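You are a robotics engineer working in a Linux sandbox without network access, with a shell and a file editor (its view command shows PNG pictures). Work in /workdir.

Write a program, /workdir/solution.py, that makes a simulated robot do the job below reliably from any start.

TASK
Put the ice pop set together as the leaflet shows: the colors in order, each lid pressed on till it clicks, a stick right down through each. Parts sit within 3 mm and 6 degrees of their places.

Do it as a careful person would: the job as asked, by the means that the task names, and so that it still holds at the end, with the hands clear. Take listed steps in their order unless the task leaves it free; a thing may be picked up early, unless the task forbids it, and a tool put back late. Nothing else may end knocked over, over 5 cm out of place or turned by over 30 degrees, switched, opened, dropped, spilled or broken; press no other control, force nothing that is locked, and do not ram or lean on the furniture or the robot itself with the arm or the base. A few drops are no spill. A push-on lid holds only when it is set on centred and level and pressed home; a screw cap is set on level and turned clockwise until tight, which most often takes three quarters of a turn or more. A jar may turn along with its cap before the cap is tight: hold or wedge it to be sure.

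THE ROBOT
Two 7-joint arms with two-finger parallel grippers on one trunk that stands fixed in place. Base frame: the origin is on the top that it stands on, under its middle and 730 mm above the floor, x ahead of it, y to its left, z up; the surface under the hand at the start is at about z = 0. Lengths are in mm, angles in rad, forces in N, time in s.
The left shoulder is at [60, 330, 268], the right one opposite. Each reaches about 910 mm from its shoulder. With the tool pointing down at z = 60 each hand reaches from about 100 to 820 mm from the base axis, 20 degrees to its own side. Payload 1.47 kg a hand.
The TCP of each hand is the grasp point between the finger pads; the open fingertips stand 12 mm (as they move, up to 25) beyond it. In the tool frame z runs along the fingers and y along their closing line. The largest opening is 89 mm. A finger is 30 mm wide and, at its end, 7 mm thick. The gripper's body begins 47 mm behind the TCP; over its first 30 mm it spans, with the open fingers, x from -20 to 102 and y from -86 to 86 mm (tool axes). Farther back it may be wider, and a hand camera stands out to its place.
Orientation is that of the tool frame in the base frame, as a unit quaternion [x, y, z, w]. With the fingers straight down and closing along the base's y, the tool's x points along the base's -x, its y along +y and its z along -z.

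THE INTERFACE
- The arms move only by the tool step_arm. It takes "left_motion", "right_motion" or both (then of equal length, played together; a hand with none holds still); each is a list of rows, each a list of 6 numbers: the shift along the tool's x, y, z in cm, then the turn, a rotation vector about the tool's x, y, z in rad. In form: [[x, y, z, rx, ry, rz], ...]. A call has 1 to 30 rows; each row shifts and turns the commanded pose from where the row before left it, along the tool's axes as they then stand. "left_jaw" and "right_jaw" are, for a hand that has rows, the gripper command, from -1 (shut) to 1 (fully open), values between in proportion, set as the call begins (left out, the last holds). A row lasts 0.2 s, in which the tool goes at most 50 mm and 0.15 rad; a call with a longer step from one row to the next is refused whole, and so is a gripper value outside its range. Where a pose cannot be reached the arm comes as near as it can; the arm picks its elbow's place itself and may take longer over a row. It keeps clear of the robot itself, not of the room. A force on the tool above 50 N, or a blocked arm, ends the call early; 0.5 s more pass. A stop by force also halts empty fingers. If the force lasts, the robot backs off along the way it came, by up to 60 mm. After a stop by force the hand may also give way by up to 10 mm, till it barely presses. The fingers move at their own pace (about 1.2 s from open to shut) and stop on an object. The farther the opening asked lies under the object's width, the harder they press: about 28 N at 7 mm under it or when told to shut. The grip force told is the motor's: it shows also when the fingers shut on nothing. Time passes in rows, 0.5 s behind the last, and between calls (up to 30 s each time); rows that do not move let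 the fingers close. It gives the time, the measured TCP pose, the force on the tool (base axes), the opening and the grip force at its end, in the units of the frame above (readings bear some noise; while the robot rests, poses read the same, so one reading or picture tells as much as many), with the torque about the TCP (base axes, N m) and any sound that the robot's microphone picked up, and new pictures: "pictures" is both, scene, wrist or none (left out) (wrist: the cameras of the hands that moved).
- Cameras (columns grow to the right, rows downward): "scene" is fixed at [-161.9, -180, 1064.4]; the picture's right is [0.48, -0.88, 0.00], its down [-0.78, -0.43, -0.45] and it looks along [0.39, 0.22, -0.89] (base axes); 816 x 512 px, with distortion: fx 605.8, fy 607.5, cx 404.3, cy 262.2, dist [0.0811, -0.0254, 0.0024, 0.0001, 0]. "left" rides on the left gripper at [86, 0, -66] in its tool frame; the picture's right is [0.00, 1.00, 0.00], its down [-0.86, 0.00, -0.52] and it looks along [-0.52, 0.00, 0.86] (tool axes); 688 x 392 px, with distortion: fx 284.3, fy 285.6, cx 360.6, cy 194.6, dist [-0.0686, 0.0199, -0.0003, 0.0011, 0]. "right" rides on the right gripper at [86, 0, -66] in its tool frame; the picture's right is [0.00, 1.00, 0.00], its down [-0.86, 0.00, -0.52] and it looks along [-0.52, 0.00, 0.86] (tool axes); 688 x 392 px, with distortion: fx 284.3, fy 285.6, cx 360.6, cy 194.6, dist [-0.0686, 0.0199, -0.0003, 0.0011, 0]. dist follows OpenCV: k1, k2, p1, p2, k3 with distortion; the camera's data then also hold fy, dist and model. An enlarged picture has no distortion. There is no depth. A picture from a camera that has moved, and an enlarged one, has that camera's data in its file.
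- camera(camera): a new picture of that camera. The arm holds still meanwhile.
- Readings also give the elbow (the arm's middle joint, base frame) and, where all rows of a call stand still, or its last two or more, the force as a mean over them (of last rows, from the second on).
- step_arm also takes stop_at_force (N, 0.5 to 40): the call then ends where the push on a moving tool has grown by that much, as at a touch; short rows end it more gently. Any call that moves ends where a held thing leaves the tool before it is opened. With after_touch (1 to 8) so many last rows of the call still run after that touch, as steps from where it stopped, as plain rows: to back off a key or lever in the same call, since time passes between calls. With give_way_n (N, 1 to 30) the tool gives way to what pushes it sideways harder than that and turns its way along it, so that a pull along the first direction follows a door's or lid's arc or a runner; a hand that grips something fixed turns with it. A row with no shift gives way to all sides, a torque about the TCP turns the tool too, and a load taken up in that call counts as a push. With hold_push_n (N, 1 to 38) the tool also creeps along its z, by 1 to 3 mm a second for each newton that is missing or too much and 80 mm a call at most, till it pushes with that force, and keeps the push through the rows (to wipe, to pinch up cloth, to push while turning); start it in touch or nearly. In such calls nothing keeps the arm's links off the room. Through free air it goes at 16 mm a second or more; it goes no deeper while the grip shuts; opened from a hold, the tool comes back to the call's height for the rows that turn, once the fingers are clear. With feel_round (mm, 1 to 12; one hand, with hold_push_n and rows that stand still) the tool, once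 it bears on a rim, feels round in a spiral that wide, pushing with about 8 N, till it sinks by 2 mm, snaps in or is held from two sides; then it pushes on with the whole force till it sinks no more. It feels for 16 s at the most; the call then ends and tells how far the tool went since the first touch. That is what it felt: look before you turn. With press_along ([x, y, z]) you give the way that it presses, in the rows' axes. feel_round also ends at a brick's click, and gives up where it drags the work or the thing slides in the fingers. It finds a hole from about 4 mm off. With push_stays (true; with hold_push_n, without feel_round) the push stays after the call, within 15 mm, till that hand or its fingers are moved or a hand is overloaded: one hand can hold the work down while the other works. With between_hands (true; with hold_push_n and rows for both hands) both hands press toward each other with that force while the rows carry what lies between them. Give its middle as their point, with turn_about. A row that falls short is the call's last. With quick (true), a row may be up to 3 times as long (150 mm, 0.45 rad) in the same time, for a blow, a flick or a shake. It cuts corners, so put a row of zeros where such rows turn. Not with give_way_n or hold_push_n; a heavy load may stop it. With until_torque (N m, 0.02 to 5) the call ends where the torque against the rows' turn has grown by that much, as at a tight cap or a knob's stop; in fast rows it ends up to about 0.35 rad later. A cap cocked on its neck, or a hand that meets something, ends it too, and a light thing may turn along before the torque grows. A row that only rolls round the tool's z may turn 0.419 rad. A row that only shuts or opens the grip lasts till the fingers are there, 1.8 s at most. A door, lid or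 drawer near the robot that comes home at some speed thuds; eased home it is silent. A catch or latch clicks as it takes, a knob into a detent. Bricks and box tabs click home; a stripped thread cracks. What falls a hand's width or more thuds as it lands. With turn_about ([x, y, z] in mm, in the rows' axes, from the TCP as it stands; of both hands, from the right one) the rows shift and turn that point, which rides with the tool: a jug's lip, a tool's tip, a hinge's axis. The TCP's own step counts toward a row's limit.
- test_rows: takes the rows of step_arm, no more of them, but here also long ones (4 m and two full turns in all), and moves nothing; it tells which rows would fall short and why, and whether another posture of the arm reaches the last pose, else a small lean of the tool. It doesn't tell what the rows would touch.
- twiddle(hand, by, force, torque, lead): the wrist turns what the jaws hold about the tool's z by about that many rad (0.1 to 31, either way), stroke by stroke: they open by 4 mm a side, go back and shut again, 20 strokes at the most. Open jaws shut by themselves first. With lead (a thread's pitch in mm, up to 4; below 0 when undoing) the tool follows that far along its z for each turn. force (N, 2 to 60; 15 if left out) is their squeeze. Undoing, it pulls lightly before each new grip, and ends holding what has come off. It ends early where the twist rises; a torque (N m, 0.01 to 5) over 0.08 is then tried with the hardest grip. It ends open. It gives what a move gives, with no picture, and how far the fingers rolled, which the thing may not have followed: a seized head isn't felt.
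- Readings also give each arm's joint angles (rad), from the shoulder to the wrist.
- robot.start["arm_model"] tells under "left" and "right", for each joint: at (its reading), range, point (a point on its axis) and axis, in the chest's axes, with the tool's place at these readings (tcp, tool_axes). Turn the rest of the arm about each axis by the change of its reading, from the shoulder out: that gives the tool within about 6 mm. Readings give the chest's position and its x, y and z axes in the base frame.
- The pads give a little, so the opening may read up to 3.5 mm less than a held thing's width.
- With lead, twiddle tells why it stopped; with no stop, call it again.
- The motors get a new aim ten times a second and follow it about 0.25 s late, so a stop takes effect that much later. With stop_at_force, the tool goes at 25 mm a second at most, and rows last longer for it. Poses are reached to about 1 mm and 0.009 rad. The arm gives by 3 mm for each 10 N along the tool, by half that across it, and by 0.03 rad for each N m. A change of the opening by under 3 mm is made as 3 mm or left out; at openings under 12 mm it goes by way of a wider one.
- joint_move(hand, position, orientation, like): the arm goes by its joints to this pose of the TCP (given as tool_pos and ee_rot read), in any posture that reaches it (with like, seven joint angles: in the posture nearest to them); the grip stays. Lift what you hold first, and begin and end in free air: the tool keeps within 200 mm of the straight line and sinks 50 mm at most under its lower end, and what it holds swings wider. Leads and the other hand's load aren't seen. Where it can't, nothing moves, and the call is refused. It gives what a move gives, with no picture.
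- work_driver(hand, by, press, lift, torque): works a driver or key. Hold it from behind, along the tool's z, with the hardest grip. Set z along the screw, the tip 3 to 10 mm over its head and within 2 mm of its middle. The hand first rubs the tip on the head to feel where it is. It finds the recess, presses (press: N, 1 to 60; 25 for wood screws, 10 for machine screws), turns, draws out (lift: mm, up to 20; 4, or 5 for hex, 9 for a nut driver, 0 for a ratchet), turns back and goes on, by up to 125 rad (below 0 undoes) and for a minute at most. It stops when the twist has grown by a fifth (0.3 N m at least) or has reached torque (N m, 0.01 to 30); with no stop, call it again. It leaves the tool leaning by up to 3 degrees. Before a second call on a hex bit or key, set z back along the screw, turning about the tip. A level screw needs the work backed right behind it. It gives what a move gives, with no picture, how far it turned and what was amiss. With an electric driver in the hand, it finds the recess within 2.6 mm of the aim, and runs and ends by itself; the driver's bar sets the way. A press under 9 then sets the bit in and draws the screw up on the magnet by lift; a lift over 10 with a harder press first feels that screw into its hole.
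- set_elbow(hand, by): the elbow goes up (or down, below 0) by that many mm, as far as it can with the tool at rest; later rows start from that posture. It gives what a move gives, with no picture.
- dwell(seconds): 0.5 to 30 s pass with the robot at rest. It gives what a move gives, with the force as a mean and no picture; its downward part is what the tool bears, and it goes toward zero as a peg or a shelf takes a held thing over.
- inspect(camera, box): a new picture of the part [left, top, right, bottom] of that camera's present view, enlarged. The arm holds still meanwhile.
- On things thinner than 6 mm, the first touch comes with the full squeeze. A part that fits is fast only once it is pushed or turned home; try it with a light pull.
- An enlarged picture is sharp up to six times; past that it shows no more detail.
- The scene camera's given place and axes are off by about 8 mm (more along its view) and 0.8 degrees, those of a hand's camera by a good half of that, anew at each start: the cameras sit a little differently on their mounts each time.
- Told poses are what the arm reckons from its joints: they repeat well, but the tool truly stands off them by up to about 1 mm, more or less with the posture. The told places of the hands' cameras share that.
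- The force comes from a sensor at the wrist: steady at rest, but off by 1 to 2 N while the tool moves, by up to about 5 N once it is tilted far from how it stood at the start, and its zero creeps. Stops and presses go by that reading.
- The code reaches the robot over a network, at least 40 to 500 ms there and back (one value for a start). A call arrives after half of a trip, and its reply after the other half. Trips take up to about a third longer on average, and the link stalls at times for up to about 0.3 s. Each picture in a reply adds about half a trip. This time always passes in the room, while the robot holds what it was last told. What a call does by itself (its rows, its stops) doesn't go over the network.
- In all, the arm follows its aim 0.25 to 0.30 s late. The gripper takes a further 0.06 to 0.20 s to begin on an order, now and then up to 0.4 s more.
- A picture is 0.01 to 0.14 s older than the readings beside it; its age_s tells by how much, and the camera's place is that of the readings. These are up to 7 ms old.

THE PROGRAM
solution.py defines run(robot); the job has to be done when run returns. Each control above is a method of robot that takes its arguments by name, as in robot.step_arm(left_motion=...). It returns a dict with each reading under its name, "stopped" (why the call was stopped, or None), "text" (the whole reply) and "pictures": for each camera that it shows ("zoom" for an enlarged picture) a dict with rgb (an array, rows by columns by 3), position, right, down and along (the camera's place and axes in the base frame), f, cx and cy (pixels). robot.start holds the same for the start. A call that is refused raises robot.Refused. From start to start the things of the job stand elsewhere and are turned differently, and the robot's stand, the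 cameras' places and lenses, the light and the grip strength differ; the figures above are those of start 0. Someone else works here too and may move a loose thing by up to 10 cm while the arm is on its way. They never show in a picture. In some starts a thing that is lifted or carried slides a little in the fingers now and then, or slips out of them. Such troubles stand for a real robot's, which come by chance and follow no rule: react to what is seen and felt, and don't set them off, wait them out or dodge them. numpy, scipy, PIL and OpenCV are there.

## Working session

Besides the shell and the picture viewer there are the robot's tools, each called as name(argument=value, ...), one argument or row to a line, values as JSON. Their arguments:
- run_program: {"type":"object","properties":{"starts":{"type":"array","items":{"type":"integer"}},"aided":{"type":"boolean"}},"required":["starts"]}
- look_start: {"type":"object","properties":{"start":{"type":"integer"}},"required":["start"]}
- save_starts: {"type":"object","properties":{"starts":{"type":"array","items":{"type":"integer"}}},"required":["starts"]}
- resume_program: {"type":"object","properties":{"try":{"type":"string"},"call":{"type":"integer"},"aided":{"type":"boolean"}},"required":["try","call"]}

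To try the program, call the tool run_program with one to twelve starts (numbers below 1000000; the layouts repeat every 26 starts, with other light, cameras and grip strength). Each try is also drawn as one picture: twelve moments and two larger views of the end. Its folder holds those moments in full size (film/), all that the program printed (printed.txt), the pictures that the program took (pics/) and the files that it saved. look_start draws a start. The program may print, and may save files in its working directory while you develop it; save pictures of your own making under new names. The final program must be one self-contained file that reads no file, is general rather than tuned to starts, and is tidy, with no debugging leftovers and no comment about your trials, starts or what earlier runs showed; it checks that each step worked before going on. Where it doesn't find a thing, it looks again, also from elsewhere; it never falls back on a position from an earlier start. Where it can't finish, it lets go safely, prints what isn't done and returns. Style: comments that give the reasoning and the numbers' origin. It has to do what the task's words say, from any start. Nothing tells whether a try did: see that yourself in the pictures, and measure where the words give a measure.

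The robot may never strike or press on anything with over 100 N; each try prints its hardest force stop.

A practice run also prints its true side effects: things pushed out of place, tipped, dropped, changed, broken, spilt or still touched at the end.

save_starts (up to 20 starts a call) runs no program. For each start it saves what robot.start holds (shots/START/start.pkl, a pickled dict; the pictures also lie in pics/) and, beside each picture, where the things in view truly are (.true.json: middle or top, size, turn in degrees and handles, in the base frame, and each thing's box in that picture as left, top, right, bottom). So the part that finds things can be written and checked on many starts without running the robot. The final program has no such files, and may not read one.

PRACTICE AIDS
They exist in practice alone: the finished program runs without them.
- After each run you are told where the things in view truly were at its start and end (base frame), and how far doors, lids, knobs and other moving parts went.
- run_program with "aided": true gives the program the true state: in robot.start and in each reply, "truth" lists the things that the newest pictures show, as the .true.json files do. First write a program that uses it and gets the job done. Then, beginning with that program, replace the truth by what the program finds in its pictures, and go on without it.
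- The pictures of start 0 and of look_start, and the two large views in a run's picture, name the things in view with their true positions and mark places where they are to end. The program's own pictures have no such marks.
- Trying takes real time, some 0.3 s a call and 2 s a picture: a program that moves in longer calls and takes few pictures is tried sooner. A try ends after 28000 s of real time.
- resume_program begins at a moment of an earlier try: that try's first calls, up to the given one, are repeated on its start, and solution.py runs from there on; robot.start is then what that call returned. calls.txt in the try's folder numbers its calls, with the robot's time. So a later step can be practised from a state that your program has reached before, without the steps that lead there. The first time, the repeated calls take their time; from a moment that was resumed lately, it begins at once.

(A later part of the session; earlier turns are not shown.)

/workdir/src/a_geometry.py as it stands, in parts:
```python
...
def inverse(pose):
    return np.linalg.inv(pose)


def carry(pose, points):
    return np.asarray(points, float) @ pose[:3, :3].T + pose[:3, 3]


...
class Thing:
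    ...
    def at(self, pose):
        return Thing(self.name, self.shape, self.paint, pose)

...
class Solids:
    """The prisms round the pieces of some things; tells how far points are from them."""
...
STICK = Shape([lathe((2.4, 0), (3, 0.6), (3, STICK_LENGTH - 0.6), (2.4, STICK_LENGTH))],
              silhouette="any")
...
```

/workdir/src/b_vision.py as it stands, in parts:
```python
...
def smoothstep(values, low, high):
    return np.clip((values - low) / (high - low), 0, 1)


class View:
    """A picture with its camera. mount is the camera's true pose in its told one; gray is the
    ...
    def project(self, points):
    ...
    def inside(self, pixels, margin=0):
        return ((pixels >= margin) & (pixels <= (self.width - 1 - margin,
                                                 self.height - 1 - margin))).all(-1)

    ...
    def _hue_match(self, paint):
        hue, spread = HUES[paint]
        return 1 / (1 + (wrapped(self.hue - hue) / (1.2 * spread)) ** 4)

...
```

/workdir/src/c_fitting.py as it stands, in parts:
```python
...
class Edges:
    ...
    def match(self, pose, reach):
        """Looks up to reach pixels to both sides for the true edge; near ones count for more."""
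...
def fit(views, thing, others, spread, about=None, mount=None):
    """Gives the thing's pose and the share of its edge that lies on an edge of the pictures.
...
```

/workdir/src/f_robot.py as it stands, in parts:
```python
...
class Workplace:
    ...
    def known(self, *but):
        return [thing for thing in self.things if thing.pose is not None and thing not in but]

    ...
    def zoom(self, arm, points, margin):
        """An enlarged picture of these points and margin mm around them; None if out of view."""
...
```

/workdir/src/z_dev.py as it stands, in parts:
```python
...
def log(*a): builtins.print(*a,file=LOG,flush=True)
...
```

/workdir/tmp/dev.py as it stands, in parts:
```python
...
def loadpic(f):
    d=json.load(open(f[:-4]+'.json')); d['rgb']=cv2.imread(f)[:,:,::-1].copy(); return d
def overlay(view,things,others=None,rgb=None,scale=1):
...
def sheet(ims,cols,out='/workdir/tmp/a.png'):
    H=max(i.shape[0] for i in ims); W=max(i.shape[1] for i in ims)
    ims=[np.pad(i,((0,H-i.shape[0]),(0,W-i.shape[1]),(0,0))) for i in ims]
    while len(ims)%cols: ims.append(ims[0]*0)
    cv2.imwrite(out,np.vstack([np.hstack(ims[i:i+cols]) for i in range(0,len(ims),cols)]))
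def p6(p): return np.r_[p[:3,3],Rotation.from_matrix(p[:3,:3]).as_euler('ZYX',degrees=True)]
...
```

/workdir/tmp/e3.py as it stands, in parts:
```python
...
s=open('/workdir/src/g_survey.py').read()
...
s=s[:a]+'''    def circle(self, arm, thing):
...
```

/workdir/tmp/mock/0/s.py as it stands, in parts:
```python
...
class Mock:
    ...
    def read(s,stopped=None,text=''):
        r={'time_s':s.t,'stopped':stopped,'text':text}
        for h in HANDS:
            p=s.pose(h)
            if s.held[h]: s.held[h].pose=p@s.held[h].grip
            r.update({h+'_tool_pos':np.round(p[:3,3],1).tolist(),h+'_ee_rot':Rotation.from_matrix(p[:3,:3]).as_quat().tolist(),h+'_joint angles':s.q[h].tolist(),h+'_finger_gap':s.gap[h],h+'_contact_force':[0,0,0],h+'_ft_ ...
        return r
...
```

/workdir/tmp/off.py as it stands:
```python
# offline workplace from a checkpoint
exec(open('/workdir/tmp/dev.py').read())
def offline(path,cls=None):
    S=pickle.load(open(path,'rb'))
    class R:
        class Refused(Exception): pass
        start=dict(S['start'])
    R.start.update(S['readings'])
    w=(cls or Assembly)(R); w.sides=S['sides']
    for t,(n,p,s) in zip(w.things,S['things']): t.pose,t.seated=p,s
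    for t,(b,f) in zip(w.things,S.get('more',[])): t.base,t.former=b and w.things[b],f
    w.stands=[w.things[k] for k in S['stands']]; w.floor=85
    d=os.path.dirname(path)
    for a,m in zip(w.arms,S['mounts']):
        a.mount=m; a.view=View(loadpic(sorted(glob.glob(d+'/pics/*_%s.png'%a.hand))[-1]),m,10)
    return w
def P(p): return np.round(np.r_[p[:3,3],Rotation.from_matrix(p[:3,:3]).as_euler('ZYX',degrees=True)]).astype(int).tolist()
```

```bash
cd /workdir && for r in runs/*/; do f=$r/log.txt; [ -f $f ] || continue; n=$(grep -c "^PLAN" $f); [ $n -gt 0 ] && echo "$(basename $r) plans=$n $(grep -E "^TROUBLE [^i]|left the tool" $f | sed -E 's/.*(#[0-9]+ t=[0-9.]+).*left the tool.*/\1 LEFT/' | cut -c1-60 | tr '\n' ';')"; done; cat src/c_fitting.py src/d_finding.py
```

```text
013_start0 plans=1 
014_start0 plans=6 #233 t=344.1 LEFT;
016_start0 plans=4 
017_start0 plans=1 TROUBLE the stand does not go into its place;
018_start0 plans=6 TROUBLE the right arm finds no way to [210.  86. 213.];
020_start0 plans=17 TROUBLE the green mold is not where it was;TROUBLE the green mold does not lie in the hand as it should;
026_start1 plans=21 
026_start2 plans=22 TROUBLE the red lid is not where it was;
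026_start3 plans=6 TROUBLE the left hand cannot get a view of the stand;TROUBLE the left hand cannot get a view of the stand;TROUBLE the left hand cannot get a view of the stand;TROUBLE the left hand cannot get a view of the stand;TROUBLE the left hand cannot get a view of the stand;TROUBLE the left hand cannot get a view of the stand;
026_start4 plans=3 TROUBLE the rack plate is not where it was;
027_start3 plans=18 
027_start4 plans=20 TROUBLE the orange mold is not where it was;#718 t=1057.2 LEFT;TROUBLE the stick slipped out of the hand;
027_start5 plans=21 TROUBLE the right hand cannot get down to the red mold;


# ---------------------------------------------------------------------------------------------
# Measuring: a part's edges are fitted to those in the pictures
# ---------------------------------------------------------------------------------------------

def sample(image, pixels, outside=0.0):
    """The image at an array of pixels (rows x columns x 2), interpolated."""
    return cv2.remap(image, pixels.astype(np.float32), None, cv2.INTER_LINEAR,
                     borderMode=cv2.BORDER_CONSTANT, borderValue=[outside] * 4)


class Edges:
    """Points on the edges that a view should show of a thing: where they lie on the thing, the
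    way inward in the picture and the paint that lies that way."""

    def __init__(self, view, thing, others):
        shape, pose = thing.shape, thing.pose
        loops = [(paint, loop, False) for paint, loop in shape.marks]
        for piece in shape.pieces if shape.silhouette else ():
            pixels = view.project(carry(pose, piece.corners)).astype(np.float32)
            order = cv2.convexHull(pixels, clockwise=True, returnPoints=False)[:, 0]
            loops.append((thing.paint if shape.silhouette == "own" else "any", piece.corners[order], True))
        covered = view.draw(shape, pose)
        for other in others.things if thing.paint in COLOURS else ():
            if other.paint == thing.paint:      # a lid has no outline against its mold
                covered |= view.silhouette(other)
        itself = Solids([thing])
        self.scale = view.scale_at(thing.middle)
        spacing = max(1.0, 3.0 / self.scale)
        points, normals, paints = [], [], []
        for paint, loop, is_silhouette in loops:
            loop = np.vstack([loop, loop[:1]])
            run = np.r_[0, np.cumsum(np.linalg.norm(np.diff(loop, axis=0), axis=1))]
            stops = np.arange(spacing / 2, run[-1], max(spacing, run[-1] / 300))
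            here, ahead = (np.column_stack([np.interp(stops + by, run, c) for c in loop.T])
                           for by in (0, 0.02))
            pixels = view.project(carry(pose, here))
            way = view.project(carry(pose, ahead)) - pixels
            inward = unit(way)[:, ::-1] * (1, -1)
            keep = view.inside(pixels, 6) & (sample(view.clear.astype(np.uint8), pixels[None])[0] > 0)
            keep &= np.linalg.norm(way, axis=1) > 0.004 * self.scale      # not end on
            if is_silhouette:
                keep &= sample(covered, (pixels - 2.5 * inward)[None])[0] == 0
            elif paint == "any":
                keep &= ~itself.hide(carry(pose, here), view.eye, margin=-0.3)
            points.append(here[keep])
            normals.append(inward[keep])
            paints += [paint] * int(keep.sum())
        points, normals = np.vstack(points), np.vstack(normals)
        keep = ~others.hide(carry(pose, points), view.eye)
        if shape.blind:
            keep &= ~shape.blind(points)
        self.view, self.points, self.normals = view, points[keep], normals[keep]
        self.paints = np.array(paints, dtype=str)[keep]

    def steps(self, pixels, blur, coarse=False):
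        """By how much the paint rises inward, at rows of trial pixels for the points."""
        rise = np.zeros(pixels.shape[:2], np.float32)
        for paint in set(self.paints):
            mine = self.paints == paint
            slopes = sample(self.view.slopes(paint, blur, coarse), pixels[:, mine])
            half = slopes.shape[2] // 2
            across = (slopes[..., :half] * self.normals[mine, :1]
                      + slopes[..., half:] * self.normals[mine, 1:])
            rise[:, mine] = across[..., 0] if half == 1 else np.linalg.norm(across, axis=2)
        return rise

    def match(self, pose, reach):
        """Looks up to reach pixels to both sides for the true edge; near ones count for more."""
        pixels = self.view.project(carry(pose, self.points))
        offsets = np.arange(-reach - 1, reach + 1.01, 0.5)
        rise = self.steps(pixels + offsets[:, None, None] * self.normals, 0.8)
        before, here, after = rise[:-2], rise[1:-1], rise[2:]
        merit = here * ((here >= before) & (here > after)) / (1 + (offsets[1:-1, None] / reach * 2) ** 2)
        pick = merit.argmax(0), np.arange(len(pixels))
        bend = np.minimum(before[pick] - 2 * here[pick] + after[pick], -1e-6)
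        found = offsets[1:-1][pick[0]] + 0.25 * (before[pick] - after[pick]) / bend
        self.found = pixels + np.clip(found, -reach - 1, reach + 1)[:, None] * self.normals
        self.weight = smoothstep(here[pick], 0.02, 0.08) * (merit[pick] > 0)

    def misses(self, pose, inset=0.0):
        offsets = self.view.project(carry(pose, self.points)) - self.found
        return (offsets * self.normals).sum(1) + inset * self.scale


class Doubt:
    """How far a thing may be from its pose: standard deviations along and round the axes of a
    frame. By default that is the thing's own frame."""

    def __init__(self, thing, spread, about=None):
        self.spread = np.maximum(np.array(spread, float), 1e-3)
        self.about = thing.pose if about is None else about
        self.within = inverse(self.about) @ thing.pose

    def pose(self, step):
        return self.about @ screw(step) @ self.within


def snap(edges, doubt):
    """The step within the doubt that lays most edge points on edges: a random search that
    narrows round its best, on ever sharper pictures. It needs no close first guess."""
    random = np.random.default_rng(0)
    best = np.zeros(6)
    for narrowing in (1.6, 0.45, 0.15):
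        def pixels_at(step):
            return edges.view.project(carry(doubt.pose(step), edges.points))
        pixels = pixels_at(best)
        flow = np.array([pixels_at(best + 0.1 * change) - pixels for change in np.diag(doubt.spread)]) * 10
        trials = random.normal(0, narrowing, (900, 6)) * (np.arange(900) > 0)[:, None]
        blur = np.clip(0.2 * narrowing * np.sqrt((flow ** 2).sum((0, 2)).mean()), 1.0, 8.0)
        rise = edges.steps(pixels + np.tensordot(trials, flow, 1), round(blur), coarse=True)
        doubtful = ((best / doubt.spread + trials) ** 2).sum(1)
        best = best + trials[(np.sqrt(np.maximum(rise, 0)).mean(1) - 0.002 * doubtful).argmax()] * doubt.spread
    return best


def fit(views, thing, others, spread, about=None, mount=None):
    """Gives the thing's pose and the share of its edge that lies on an edge of the pictures.
    With mount, the camera's mount is fitted as well and comes as a third result."""
    doubt = Doubt(thing, spread, about)
    # The unknowns: the pose; how far bevels and blur set the edges in, which would otherwise pass
    # for distance; and the mount.
    scale = np.r_[doubt.spread, 0.3, [3.0] * 3, [0.6] * 3][:7 if mount is None else 13]
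    state = np.zeros(len(scale))
    groups = []
    for view in views:
        edges = Edges(view, thing, others)
        if len(edges.points) >= 15:
            loose = doubt if mount is None else Doubt(thing, (5, 5, 3, 0.5, 0.5, 1.5))
            step = snap(edges, loose)
            edges = Edges(view, thing.at(loose.pose(step)), others)
            if len(edges.points) >= 15:
                edges.match(loose.pose(step), 4)
                groups.append(edges)
                state[:6] = step if mount is None else 0

    def misses(state):
        if mount is not None:
            for view in views:
                view.remount(mount @ screw(state[7:]))
        pose = doubt.pose(state[:6])
        return np.concatenate([edges.misses(pose, state[6]) for edges in groups])

    for tolerances in ((6, 3, 1.5), (1.5, 1, 0.8), (0.8, 0.8, 0.8)):
        if groups:
            # Neighbouring points err together, by the pixel and by the model's faults alike.
            weight = np.concatenate([edges.weight / (2.5 + (0.5 * edges.scale) ** 2) for edges in groups])
            for tolerance in tolerances:
                now = misses(state)
                slope = np.column_stack([misses(state + 0.01 * change) - now for change in np.diag(scale)]) * 100
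                trust = weight / (1 + (now / tolerance) ** 2)
                state = state - scale * np.linalg.solve(slope.T * trust @ slope + np.eye(len(scale)),
                                                        slope.T * trust @ now + state / scale)
            misses(state)
        pose = doubt.pose(state[:6])
        groups = [edges for edges in (Edges(edges.view, thing.at(pose), others) for edges in groups)
                  if len(edges.points)]
        for edges in groups:
            edges.match(pose, 3)
    found = [edges.weight * (abs(edges.misses(pose, state[6])) < 0.8 + 0.2 * edges.scale) for edges in groups]
    share = np.concatenate(found).mean() if found else 0.0
    return (pose, share) + (() if mount is None else (mount @ screw(state[7:]),))


# ---------------------------------------------------------------------------------------------
# Finding: patches of a part's paint suggest places, and its silhouette in all views decides
# ---------------------------------------------------------------------------------------------

def nudged(pose, forward, sideways, turn):
    """The pose slid over the table along its own heading, and turned on the spot."""
    base = frame((*pose[:2, 3], 0), yaw_of(pose))
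    return base @ frame((forward, sideways, 0), turn) @ inverse(base) @ pose


class Search:
    """Looks for one thing in wide views. What the known things cover tells nothing either way."""

    def __init__(self, views, thing, known):
        self.thing = thing
        self.views = []
        for view in views:
            free, paint = view.clear.copy(), view.likeness(thing.paint)
            for other in known + view.robot:
                if view.window(other):
                    covered = cv2.dilate(view.draw(Shape(other.shape.pieces), other.pose), np.ones((5, 5))) > 0
                    if thing.paint in COLOURS and other.shape in (TRAY, STAND, PLATE):
                        covered &= paint < 0.5      # the thing may stand in front of it, or lie on it
                    free &= ~covered
            self.views.append((view, free, paint * free))

    def overlap(self, pose, views=None):
        """The share that silhouette and paint have in common; less where little of it shows."""
        shape, common, joint = self.thing.shape, 0.0, 0.0
        for view, free, paint in views or self.views:
            window = view.window(self.thing.at(pose), grow=0.2)
            if window:
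                part = np.s_[window[1]:window[3], window[0]:window[2]]
                drawn = view.draw(shape, pose, window) * free[part]
                due = drawn if shape.lit is None else drawn * (0.2 + 0.8 * view.draw(shape.lit, pose, window))
                whole = cv2.contourArea(cv2.convexHull(
                    view.project(carry(pose, (shape.lit or shape).corners)).astype(np.float32))) + 1
                common += (due * paint[part]).sum() / whole
                joint += (due + (1 - drawn) * paint[part]).sum() / whole
        return common / (joint + 0.3)

    def guesses(self, rest, allowed):
        """One pose for each patch of paint of about the right size."""
        shape = self.thing.shape
        middle = carry(rest, shape.middle)
        for entry in self.views:
            view, _, paint = entry
            patches = cv2.morphologyEx((paint > 0.5).astype(np.uint8), cv2.MORPH_CLOSE, np.ones((5, 5)))
            _, _, stats, centres = cv2.connectedComponentsWithStats(patches)
            for area, centre in zip(stats[1:, cv2.CC_STAT_AREA], centres[1:]):
                at = view.onto(centre, middle[2])[0]
                if allowed(at) and 0.08 < area / (shape.radius * view.scale_at(at)) ** 2 < 6:
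                    turns = np.arange(0, 360 if lean_of(rest) > 45 else shape.period or 1, 15)
                    poses = [frame(at, turn) @ shifted(rest, -middle) for turn in turns]
                    yield max(poses, key=lambda pose: self.overlap(pose, [entry]))

    def polish(self, pose):
        radius = self.thing.shape.radius
        score = self.overlap(pose)
        turns = self.thing.shape.period or lean_of(pose) > 45
        step = max(radius / 3, 12.0)
        while step > 1:
            moves = [(sign * step, 0, 0) for sign in (-1, 1)] + [(0, sign * step, 0) for sign in (-1, 1)]
            if turns:
                moves += [(0, 0, sign * np.degrees(step / radius)) for sign in (-1, 1)]
            better, moved = max(((self.overlap(trial), trial) for trial in
                                 (nudged(pose, *move) for move in moves)), key=lambda pair: pair[0])
            if better > score + 1e-3:
                score, pose = better, moved
            else:
                step /= 2
        return score, pose

    def best(self, rest, allowed, tries=4):
        """(overlap, pose) of the likeliest places of the thing lying as in rest, best first."""
        ranked = sorted(((self.overlap(pose), pose) for pose in self.guesses(rest, allowed)),
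                        key=lambda pair: -pair[0])
        found = []
        for score, pose in ranked:
            if len(found) < tries and score > 0.1 and all(
                    distance(pose, other) > 20 or angle_between(pose, other) > 30 for _, other in found):
                found.append(self.polish(pose))
        return sorted((pair for pair in found if allowed(pair[1][:3, 3])), key=lambda pair: -pair[0])
```

```bash
cd /workdir && sed -n 76,175p src/b_vision.py
```

```text
    def project(self, points):
        local = (points - self.eye) @ self.pose[:3, :3]
        x, y = np.moveaxis(local[..., :2] / np.maximum(local[..., 2:], 5.0), -1, 0)
        k1, k2, p1, p2 = self.lens[:4]
        r = np.minimum(x * x + y * y, 2.5)      # the lens formula holds within the picture only
        gain = 1 + r * (k1 + r * k2)
        bent = np.stack([x * gain + 2 * p1 * x * y * (r < 2.5) + p2 * (r + 2 * x * x) * (r < 2.5),
                         y * gain + p1 * (r + 2 * y * y) * (r < 2.5) + 2 * p2 * x * y * (r < 2.5)], -1)
        return bent * self.focal + self.centre

    def onto(self, pixels, z):
        """Where the pixels' rays meet the level z."""
        matrix = np.array([[self.focal[0], 0, self.centre[0]], [0, self.focal[1], self.centre[1]],
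                           [0, 0, 1]])
        flat = cv2.undistortPoints(np.array(pixels, float).reshape(-1, 1, 2), matrix, self.lens)
        rays = np.c_[flat[:, 0], np.ones(len(flat))] @ self.pose[:3, :3].T
        return self.eye + rays * ((z - self.eye[2]) / np.minimum(rays[:, 2], -1e-3))[:, None]

    def inside(self, pixels, margin=0):
        return ((pixels >= margin) & (pixels <= (self.width - 1 - margin,
                                                 self.height - 1 - margin))).all(-1)

    def scale_at(self, point):
        """Pixels to the mm at that point."""
        return self.focal[0] / max((point - self.eye) @ self.pose[:3, 2], 30.0)

    def draw(self, shape, pose, window=None):
        """The shape's silhouette as a mask of the picture, or of a (left, top, right, bottom)."""
        left, top, right, bottom = window or (0, 0, self.width, self.height)
        mask = np.zeros((bottom - top, right - left), np.uint8)
        loops = [(piece.corners, 1) for piece in shape.pieces] + [(h, 0) for h in shape.holes]
        for corners, paint in loops:
            pixels = self._in_front(carry(pose, corners))
            if len(pixels):
                hull = cv2.convexHull(np.rint((pixels - (left, top)) * 16).astype(np.int32))
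                cv2.fillConvexPoly(mask, hull, paint, shift=4)
        return mask

    def _in_front(self, points):
        """The pixels of those points that are in front of the camera."""
        return np.clip(self.project(points[(points - self.eye) @ self.pose[:3, 2] > 5]), -8000, 8000)

    def silhouette(self, thing):
        return self.draw(thing.shape, thing.pose)

    def window(self, thing, grow=0.0):
        """(left, top, right, bottom) round the thing within the picture; None if out of view."""
        pixels = self._in_front(carry(thing.pose, thing.shape.corners))
        if not len(pixels):
            return None
        margin = grow * np.ptp(pixels, axis=0).min() + 3
        low = np.maximum(pixels.min(0) - margin, 0).astype(int)
        high = np.minimum(pixels.max(0) + margin, (self.width, self.height)).astype(int)
        return (*low.tolist(), *high.tolist()) if (high - low > 4).all() else None

    def _hue_match(self, paint):
        hue, spread = HUES[paint]
        return 1 / (1 + (wrapped(self.hue - hue) / (1.2 * spread)) ** 4)

    def likeness(self, paint):
        """How much each pixel looks like that paint, from 0 to 1."""
        if ("likeness", paint) not in self._maps:
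            if paint == "white":
                # White in shade is no lighter than the table in the light, so compare it with
                # the table close by.
                table = self.table_mask().astype(np.float32)
                nearby = ((cv2.GaussianBlur(table * self.value, (0, 0), 9) + 0.01)
                          / (cv2.GaussianBlur(table, (0, 0), 9) + 0.01))
                like = smoothstep(self.value / nearby, 1.12, 1.4) * smoothstep(-self.saturation, -0.3, -0.2)
            else:
                like = self._hue_match(paint) * smoothstep(self.value, 0.08, 0.16)
                if paint == "brown":
                    like *= smoothstep(self.saturation, 0.2, 0.35) * smoothstep(-self.value, -1.15, -0.85)
                elif paint in COLOURS[:3]:
                    like *= smoothstep(self.saturation, 0.35, 0.5)
                else:
                    like *= smoothstep(self.saturation, 0.2, 0.35)
            self._maps["likeness", paint] = like.astype(np.float32)
        return self._maps["likeness", paint]

    def slopes(self, paint, blur, coarse):
        """The height of steps in that paint, along the columns and along the rows. The likeness
        ignores shading, which suits a coarse search; the plain amount puts edges where they are."""
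        key = "slopes", paint, blur, coarse
        if key not in self._maps:
            if paint == "light":
                amount = self.value
            elif paint == "any":
                red, green, blue = cv2.split(self.rgb)
                level = (red + green + blue) / 3 + 0.2
                amount = cv2.merge([0.8 * np.log(level), (red - blue) / level,
                                    (green - (red + blue) / 2) / level])
            elif paint == "white":
                amount = self.rgb.min(2)
            elif coarse:
                amount = self.likeness(paint)
            else:
                amount = self._hue_match(paint) * self.saturation * self.value
            amount = cv2.GaussianBlur(amount.astype(np.float32), (0, 0), blur)
            self._maps[key] = np.dstack(np.gradient(amount, axis=(1, 0))) * np.float32(2.5 * np.hypot(blur, 1))
```

```bash
cd /workdir && cat > tmp/slides.py <<'E'
import re,glob,sys,os
for f in sorted(glob.glob('/workdir/runs/%s*/log.txt'%(sys.argv[1] if len(sys.argv)>1 else '0'))):
    held=False; n=0; part=None; out=[]; k=0
    for l in open(f):
        m=re.match(r'\s+#(\d+)',l)
        if m: n=m.group(1)
        if l.startswith('PLAN'): part=l[5:].split(' left')[0].split(' right')[0]; held=False
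        if "_jaw': -1.0" in l: held=True; k=0
        if l.startswith(('touch','TROUBLE')): held=False
        m=re.match(r'measure (.*) share ([\d.]+) pose .* change (\[.*\])',l)
        if m and held and m.group(1)==part:
            c=eval(m.group(3)); k+=1
            if max(map(abs,c[:3]))>1.8 or max(map(abs,c[3:]))>2: out.append(f'#{n} {part} look{k} s{m.group(2)} {c}')
    if out: print(os.path.basename(os.path.dirname(f))); print('\n'.join('    '+o for o in out))
E
python tmp/slides.py 02; cat tmp/sm.py
```

```text
020_start0
    #268 green mold look4 s0.46 [-1.9, 0.3, 0.4, 0.0, -0.5, -0.0]
026_start1
    #633 stick look1 s1.00 [-0.4, -0.1, -0.1, -0.0, -2.1, 0.1]
    #662 stick look2 s0.88 [-2.0, 0.3, -1.3, -0.0, -12.0, 0.3]
027_start3
    #532 stick look2 s0.81 [1.0, -1.1, -0.3, -0.0, -2.1, 0.3]
    #568 stick look3 s0.91 [-0.0, 2.0, -0.0, 0.0, -1.1, -0.9]
    #594 stick look2 s0.83 [0.5, 0.3, 0.1, -0.0, 3.1, -0.0]
027_start4
    #175 red mold look1 s0.92 [2.0, 1.1, 1.1, 0.0, -3.4, -0.3]
    #235 orange mold look2 s0.64 [-0.7, 0.6, 2.2, -0.0, 1.7, -0.0]
027_start5
    #433 yellow lid look2 s0.38 [2.8, -0.2, 0.0, -0.0, -4.7, 0.0]
    #439 yellow lid look4 s0.67 [-0.0, -0.1, -2.1, -0.0, 6.1, -0.0]
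    #502 green lid look1 s0.72 [-0.4, 2.0, -0.0, 0.0, -0.3, -0.2]
    #502 green lid look2 s0.55 [-2.3, 1.3, 2.8, 0.0, -1.6, -0.1]
    #699 stick look1 s1.00 [-0.4, 1.4, -0.1, -0.0, -3.5, 0.4]
# compact summary of runs: sm.py RUNPREFIX
import sys,glob,re
for d in sorted(sum((glob.glob('/workdir/runs/%s*'%a) for a in sys.argv[1:]),[])):
    L=open(d+'/log.txt').read().split('\n'); out=[]; cur=None; n=0; low=[]
    for l in L:
        m=re.match(r'   #(\d+)',l)
        if m: n=int(m.group(1))
        if l.startswith('PLAN'):
            m=re.match(r'PLAN (.*) (left|right) tilt (\S+) width (\S+) cost (\S+) (relay)?',l); nm=m.group(1).split(); nm=nm[0][0]+nm[1][0].upper() if len(nm)>1 else nm[0][2]
            out.append(' %s%s%s%s'%(nm,'<' if m.group(2)=='left' else '>',m.group(3) if m.group(3)!='0' else '','~' if m.group(6) else ''))
        elif l.startswith('TROUBLE'): out.append(' [#%d %s]'%(n,l[8:].replace('the ','').replace('in place ','').replace('does not go into its place','misfit').replace('is not where it was','missing').replace('slipped out of hand','DROP')[:70]))
        elif 'REFUSED' in l: out.append('!')
        elif l.startswith('test_rows') and 'every row' not in l: out.append('?')
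        elif l.startswith('measure'):
            m=re.match(r'measure (.*) share (\S+)',l)
            if 0.25<float(m.group(2))<0.55: low.append('#%d %s %s'%(n,m.group(1),m.group(2)))
        elif l.startswith('calibrate'): out.append(' cal:'+' '.join(l.split(' [')[0].split()[-3:]))
        elif l.startswith('identify'):
            m=re.match(r'identify (.*) (\S+) (\S+) \[',l)
            if float(m.group(2))<0.5: low.append('id %s %s/%s'%m.groups())
        elif l.startswith('CHECKPOINT') and 'survey' in l: out.append(' survey#%d'%n)
        elif l.startswith(('SEEN','NUDGE')): out.append('\n  '+l)
        elif re.match(r'[<\w>.]*(Error|Trouble|Missing|Blocked|Dropped|Misfit|Refused)',l): out.append('\n  END #%d %s'%(n,l[:150]))
    cp=[l for l in L if l.startswith('CHECKPOINT')]
    print(d.split('/')[-1]+':',''.join(out)); 
    if low: print('  low:','; '.join(low[:14]))
    if cp: print('  ',' '.join(cp[-1].split()[-4:]))
```

```bash
cd /workdir && cat > tmp/t_set.py <<'E'
exec(open('/workdir/tmp/off.py').read())
run=sys.argv[1]; hand=int(sys.argv[2])
d='/workdir/runs/'+run
w=offline(sorted(glob.glob(d+'/cp_*.pkl'))[-1]); arm=w.arms[hand]
views=[View(loadpic(f),arm.mount,10,arm.view.gray) for f in sorted(glob.glob(d+'/pics/*zoom.png'))[-4:]]
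ims=[]
for v in views:
    out=[]; got=[]
    for thing in [w.tray,w.plate,*w.lids]:
        pose,share=fit([v],thing,Solids(w.known(thing)),(3,3,0,0,0,bool(thing.shape.period)))
        got.append(thing.at(pose))
        l=(inverse(got[0].pose)@pose)[:3,3]
        out.append('%s(%.1f %.1f s%.2f)'%(thing.name[:3],l[0]-50*round(l[0]/50),l[1],share))
    print(p6(got[0].pose)[[0,1,3]],*out)
    ims.append(overlay(v,got,Solids(w.sticks)))
sheet(ims,2)
E
python tmp/t_set.py 027_start3 1; python tmp/t_set.py 027_start5 1
```

```text
[ 307.45 -136.42  -46.18] tra(0.0 0.0 s1.00) rac(0.9 1.3 s0.96) red(1.2 0.7 s0.85) ora(-0.1 1.0 s0.76) yel(1.0 1.8 s0.99) gre(2.0 0.0 s1.00) pur(2.3 2.8 s0.82)
[ 307.33 -136.6   -46.25] tra(0.0 0.0 s0.99) rac(1.1 1.5 s0.97) red(1.2 0.9 s0.80) ora(0.3 1.2 s0.78) yel(1.4 1.9 s1.00) gre(2.4 0.5 s0.92) pur(2.7 2.9 s0.85)
[ 307.52 -136.65  -46.25] tra(0.0 -0.0 s0.98) rac(1.0 1.1 s0.91) red(1.4 0.4 s0.86) ora(0.3 0.7 s0.89) yel(1.5 1.5 s0.95) gre(2.2 -0.1 s0.88) pur(2.6 2.4 s0.81)
[ 307.67 -136.56  -46.25] tra(-0.0 0.0 s1.00) rac(0.9 1.0 s0.95) red(1.0 0.3 s0.86) ora(-0.3 0.4 s0.82) yel(1.0 1.3 s0.94) gre(1.9 -0.3 s0.90) pur(2.5 2.3 s0.83)
[303.51 -43.35 -91.85] tra(0.0 0.0 s1.00) rac(0.4 0.0 s0.96) red(0.3 1.6 s0.84) ora(0.6 1.7 s0.77) yel(-1.2 0.3 s1.00) gre(1.6 -1.9 s0.90) pur(-0.0 0.4 s0.82)
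[303.55 -44.18 -91.98] tra(0.0 0.0 s0.99) rac(0.1 0.9 s0.98) red(0.3 2.8 s0.92) ora(1.4 3.0 s0.95) yel(-0.7 1.5 s0.87) gre(1.9 -0.7 s0.90) pur(0.3 1.6 s0.87)
[304.56 -43.74 -91.84] tra(0.0 0.0 s0.97) rac(1.0 0.7 s0.95) red(1.5 2.5 s0.85) ora(1.9 2.7 s0.77) yel(0.3 1.1 s1.00) gre(2.8 -1.1 s0.88) pur(1.0 1.3 s0.93)
[303.88 -43.39 -91.9 ] tra(-0.0 -0.0 s0.98) rac(0.6 0.3 s0.96) red(1.3 1.9 s0.88) ora(1.7 1.9 s0.80) yel(-0.5 0.5 s0.79) gre(2.0 -1.8 s0.78) pur(0.6 0.4 s0.93)
```

```bash
cd /workdir && cat > tmp/t_wood.py <<'E'
exec(open('/workdir/tmp/off.py').read())
d='/workdir/runs/027_start4'
w=offline(sorted(glob.glob(d+'/cp_*.pkl'))[-1])
fs=[f for f in sorted(glob.glob(d+'/pics/*.png')) if 'zoom' not in f][-3:]
ims=[]
for f in fs:
    v=View(loadpic(f),w.arms['right' in f].mount,10)
    im=np.clip(v.rgb*v.gray,0,255).astype(np.uint8)[:,:,::-1]
    like=v._hue_match('wood')*smoothstep(v.saturation,.15,.25)*smoothstep(-v.saturation,-.7,-.55)*smoothstep(v.value,0.95,1.25)
    ims+=[im,cv2.cvtColor((like*255).astype(np.uint8),cv2.COLOR_GRAY2BGR)]
    for t in w.sticks+[w.block,w.lids[1],w.lids[2]]:
        if t.seated or t.shape is not STICK or t.base:
            p=v.project(carry(t.pose,[(0,0,120 if t.shape is STICK else 12),(0,0,105) if t.shape is STICK else (0,15,12)]))
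            if v.inside(p).all(): print(f[-13:],t.name,[ (int(v.hue[int(y),int(x)]),round(float(v.saturation[int(y),int(x)]),2),round(float(v.value[int(y),int(x)]),2)) for x,y in np.rint(p)])
sheet(ims,2)
E
python tmp/t_wood.py
```

```text
780_right.png stick [(32, 0.42, 1.69), (23, 0.52, 1.34)]
780_right.png stick [(31, 0.45, 1.53), (29, 0.52, 1.38)]
780_right.png stick [(34, 0.48, 1.58), (35, 0.41, 1.72)]
780_right.png orange lid [(25, 0.93, 1.46), (24, 0.93, 1.61)]
780_right.png yellow lid [(45, 0.91, 1.44), (44, 0.92, 1.47)]
783_right.png stick [(29, 0.45, 1.48), (23, 0.5, 1.37)]
783_right.png stick [(30, 0.51, 1.53), (31, 0.5, 1.6)]
783_right.png stick [(34, 0.45, 1.53), (33, 0.46, 1.45)]
783_right.png stick [(33, 0.28, 1.6), (34, 0.31, 1.47)]
783_right.png stick block [(20, 0.66, 0.69), (20, 0.64, 0.71)]
783_right.png orange lid [(23, 0.85, 1.49), (20, 0.78, 1.64)]
783_right.png yellow lid [(41, 0.81, 1.43), (43, 0.82, 1.5)]
/793_left.png stick [(35, 0.32, 1.72), (21, 0.46, 1.51)]
/793_left.png stick [(36, 0.34, 1.74), (33, 0.4, 1.65)]
/793_left.png stick [(31, 0.49, 1.35), (31, 0.51, 1.27)]
/793_left.png stick block [(19, 0.56, 0.78), (19, 0.49, 0.69)]
/793_left.png orange lid [(28, 0.51, 1.44), (21, 0.81, 1.49)]
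/793_left.png yellow lid [(31, 0.51, 1.27), (44, 0.89, 1.44)]
```

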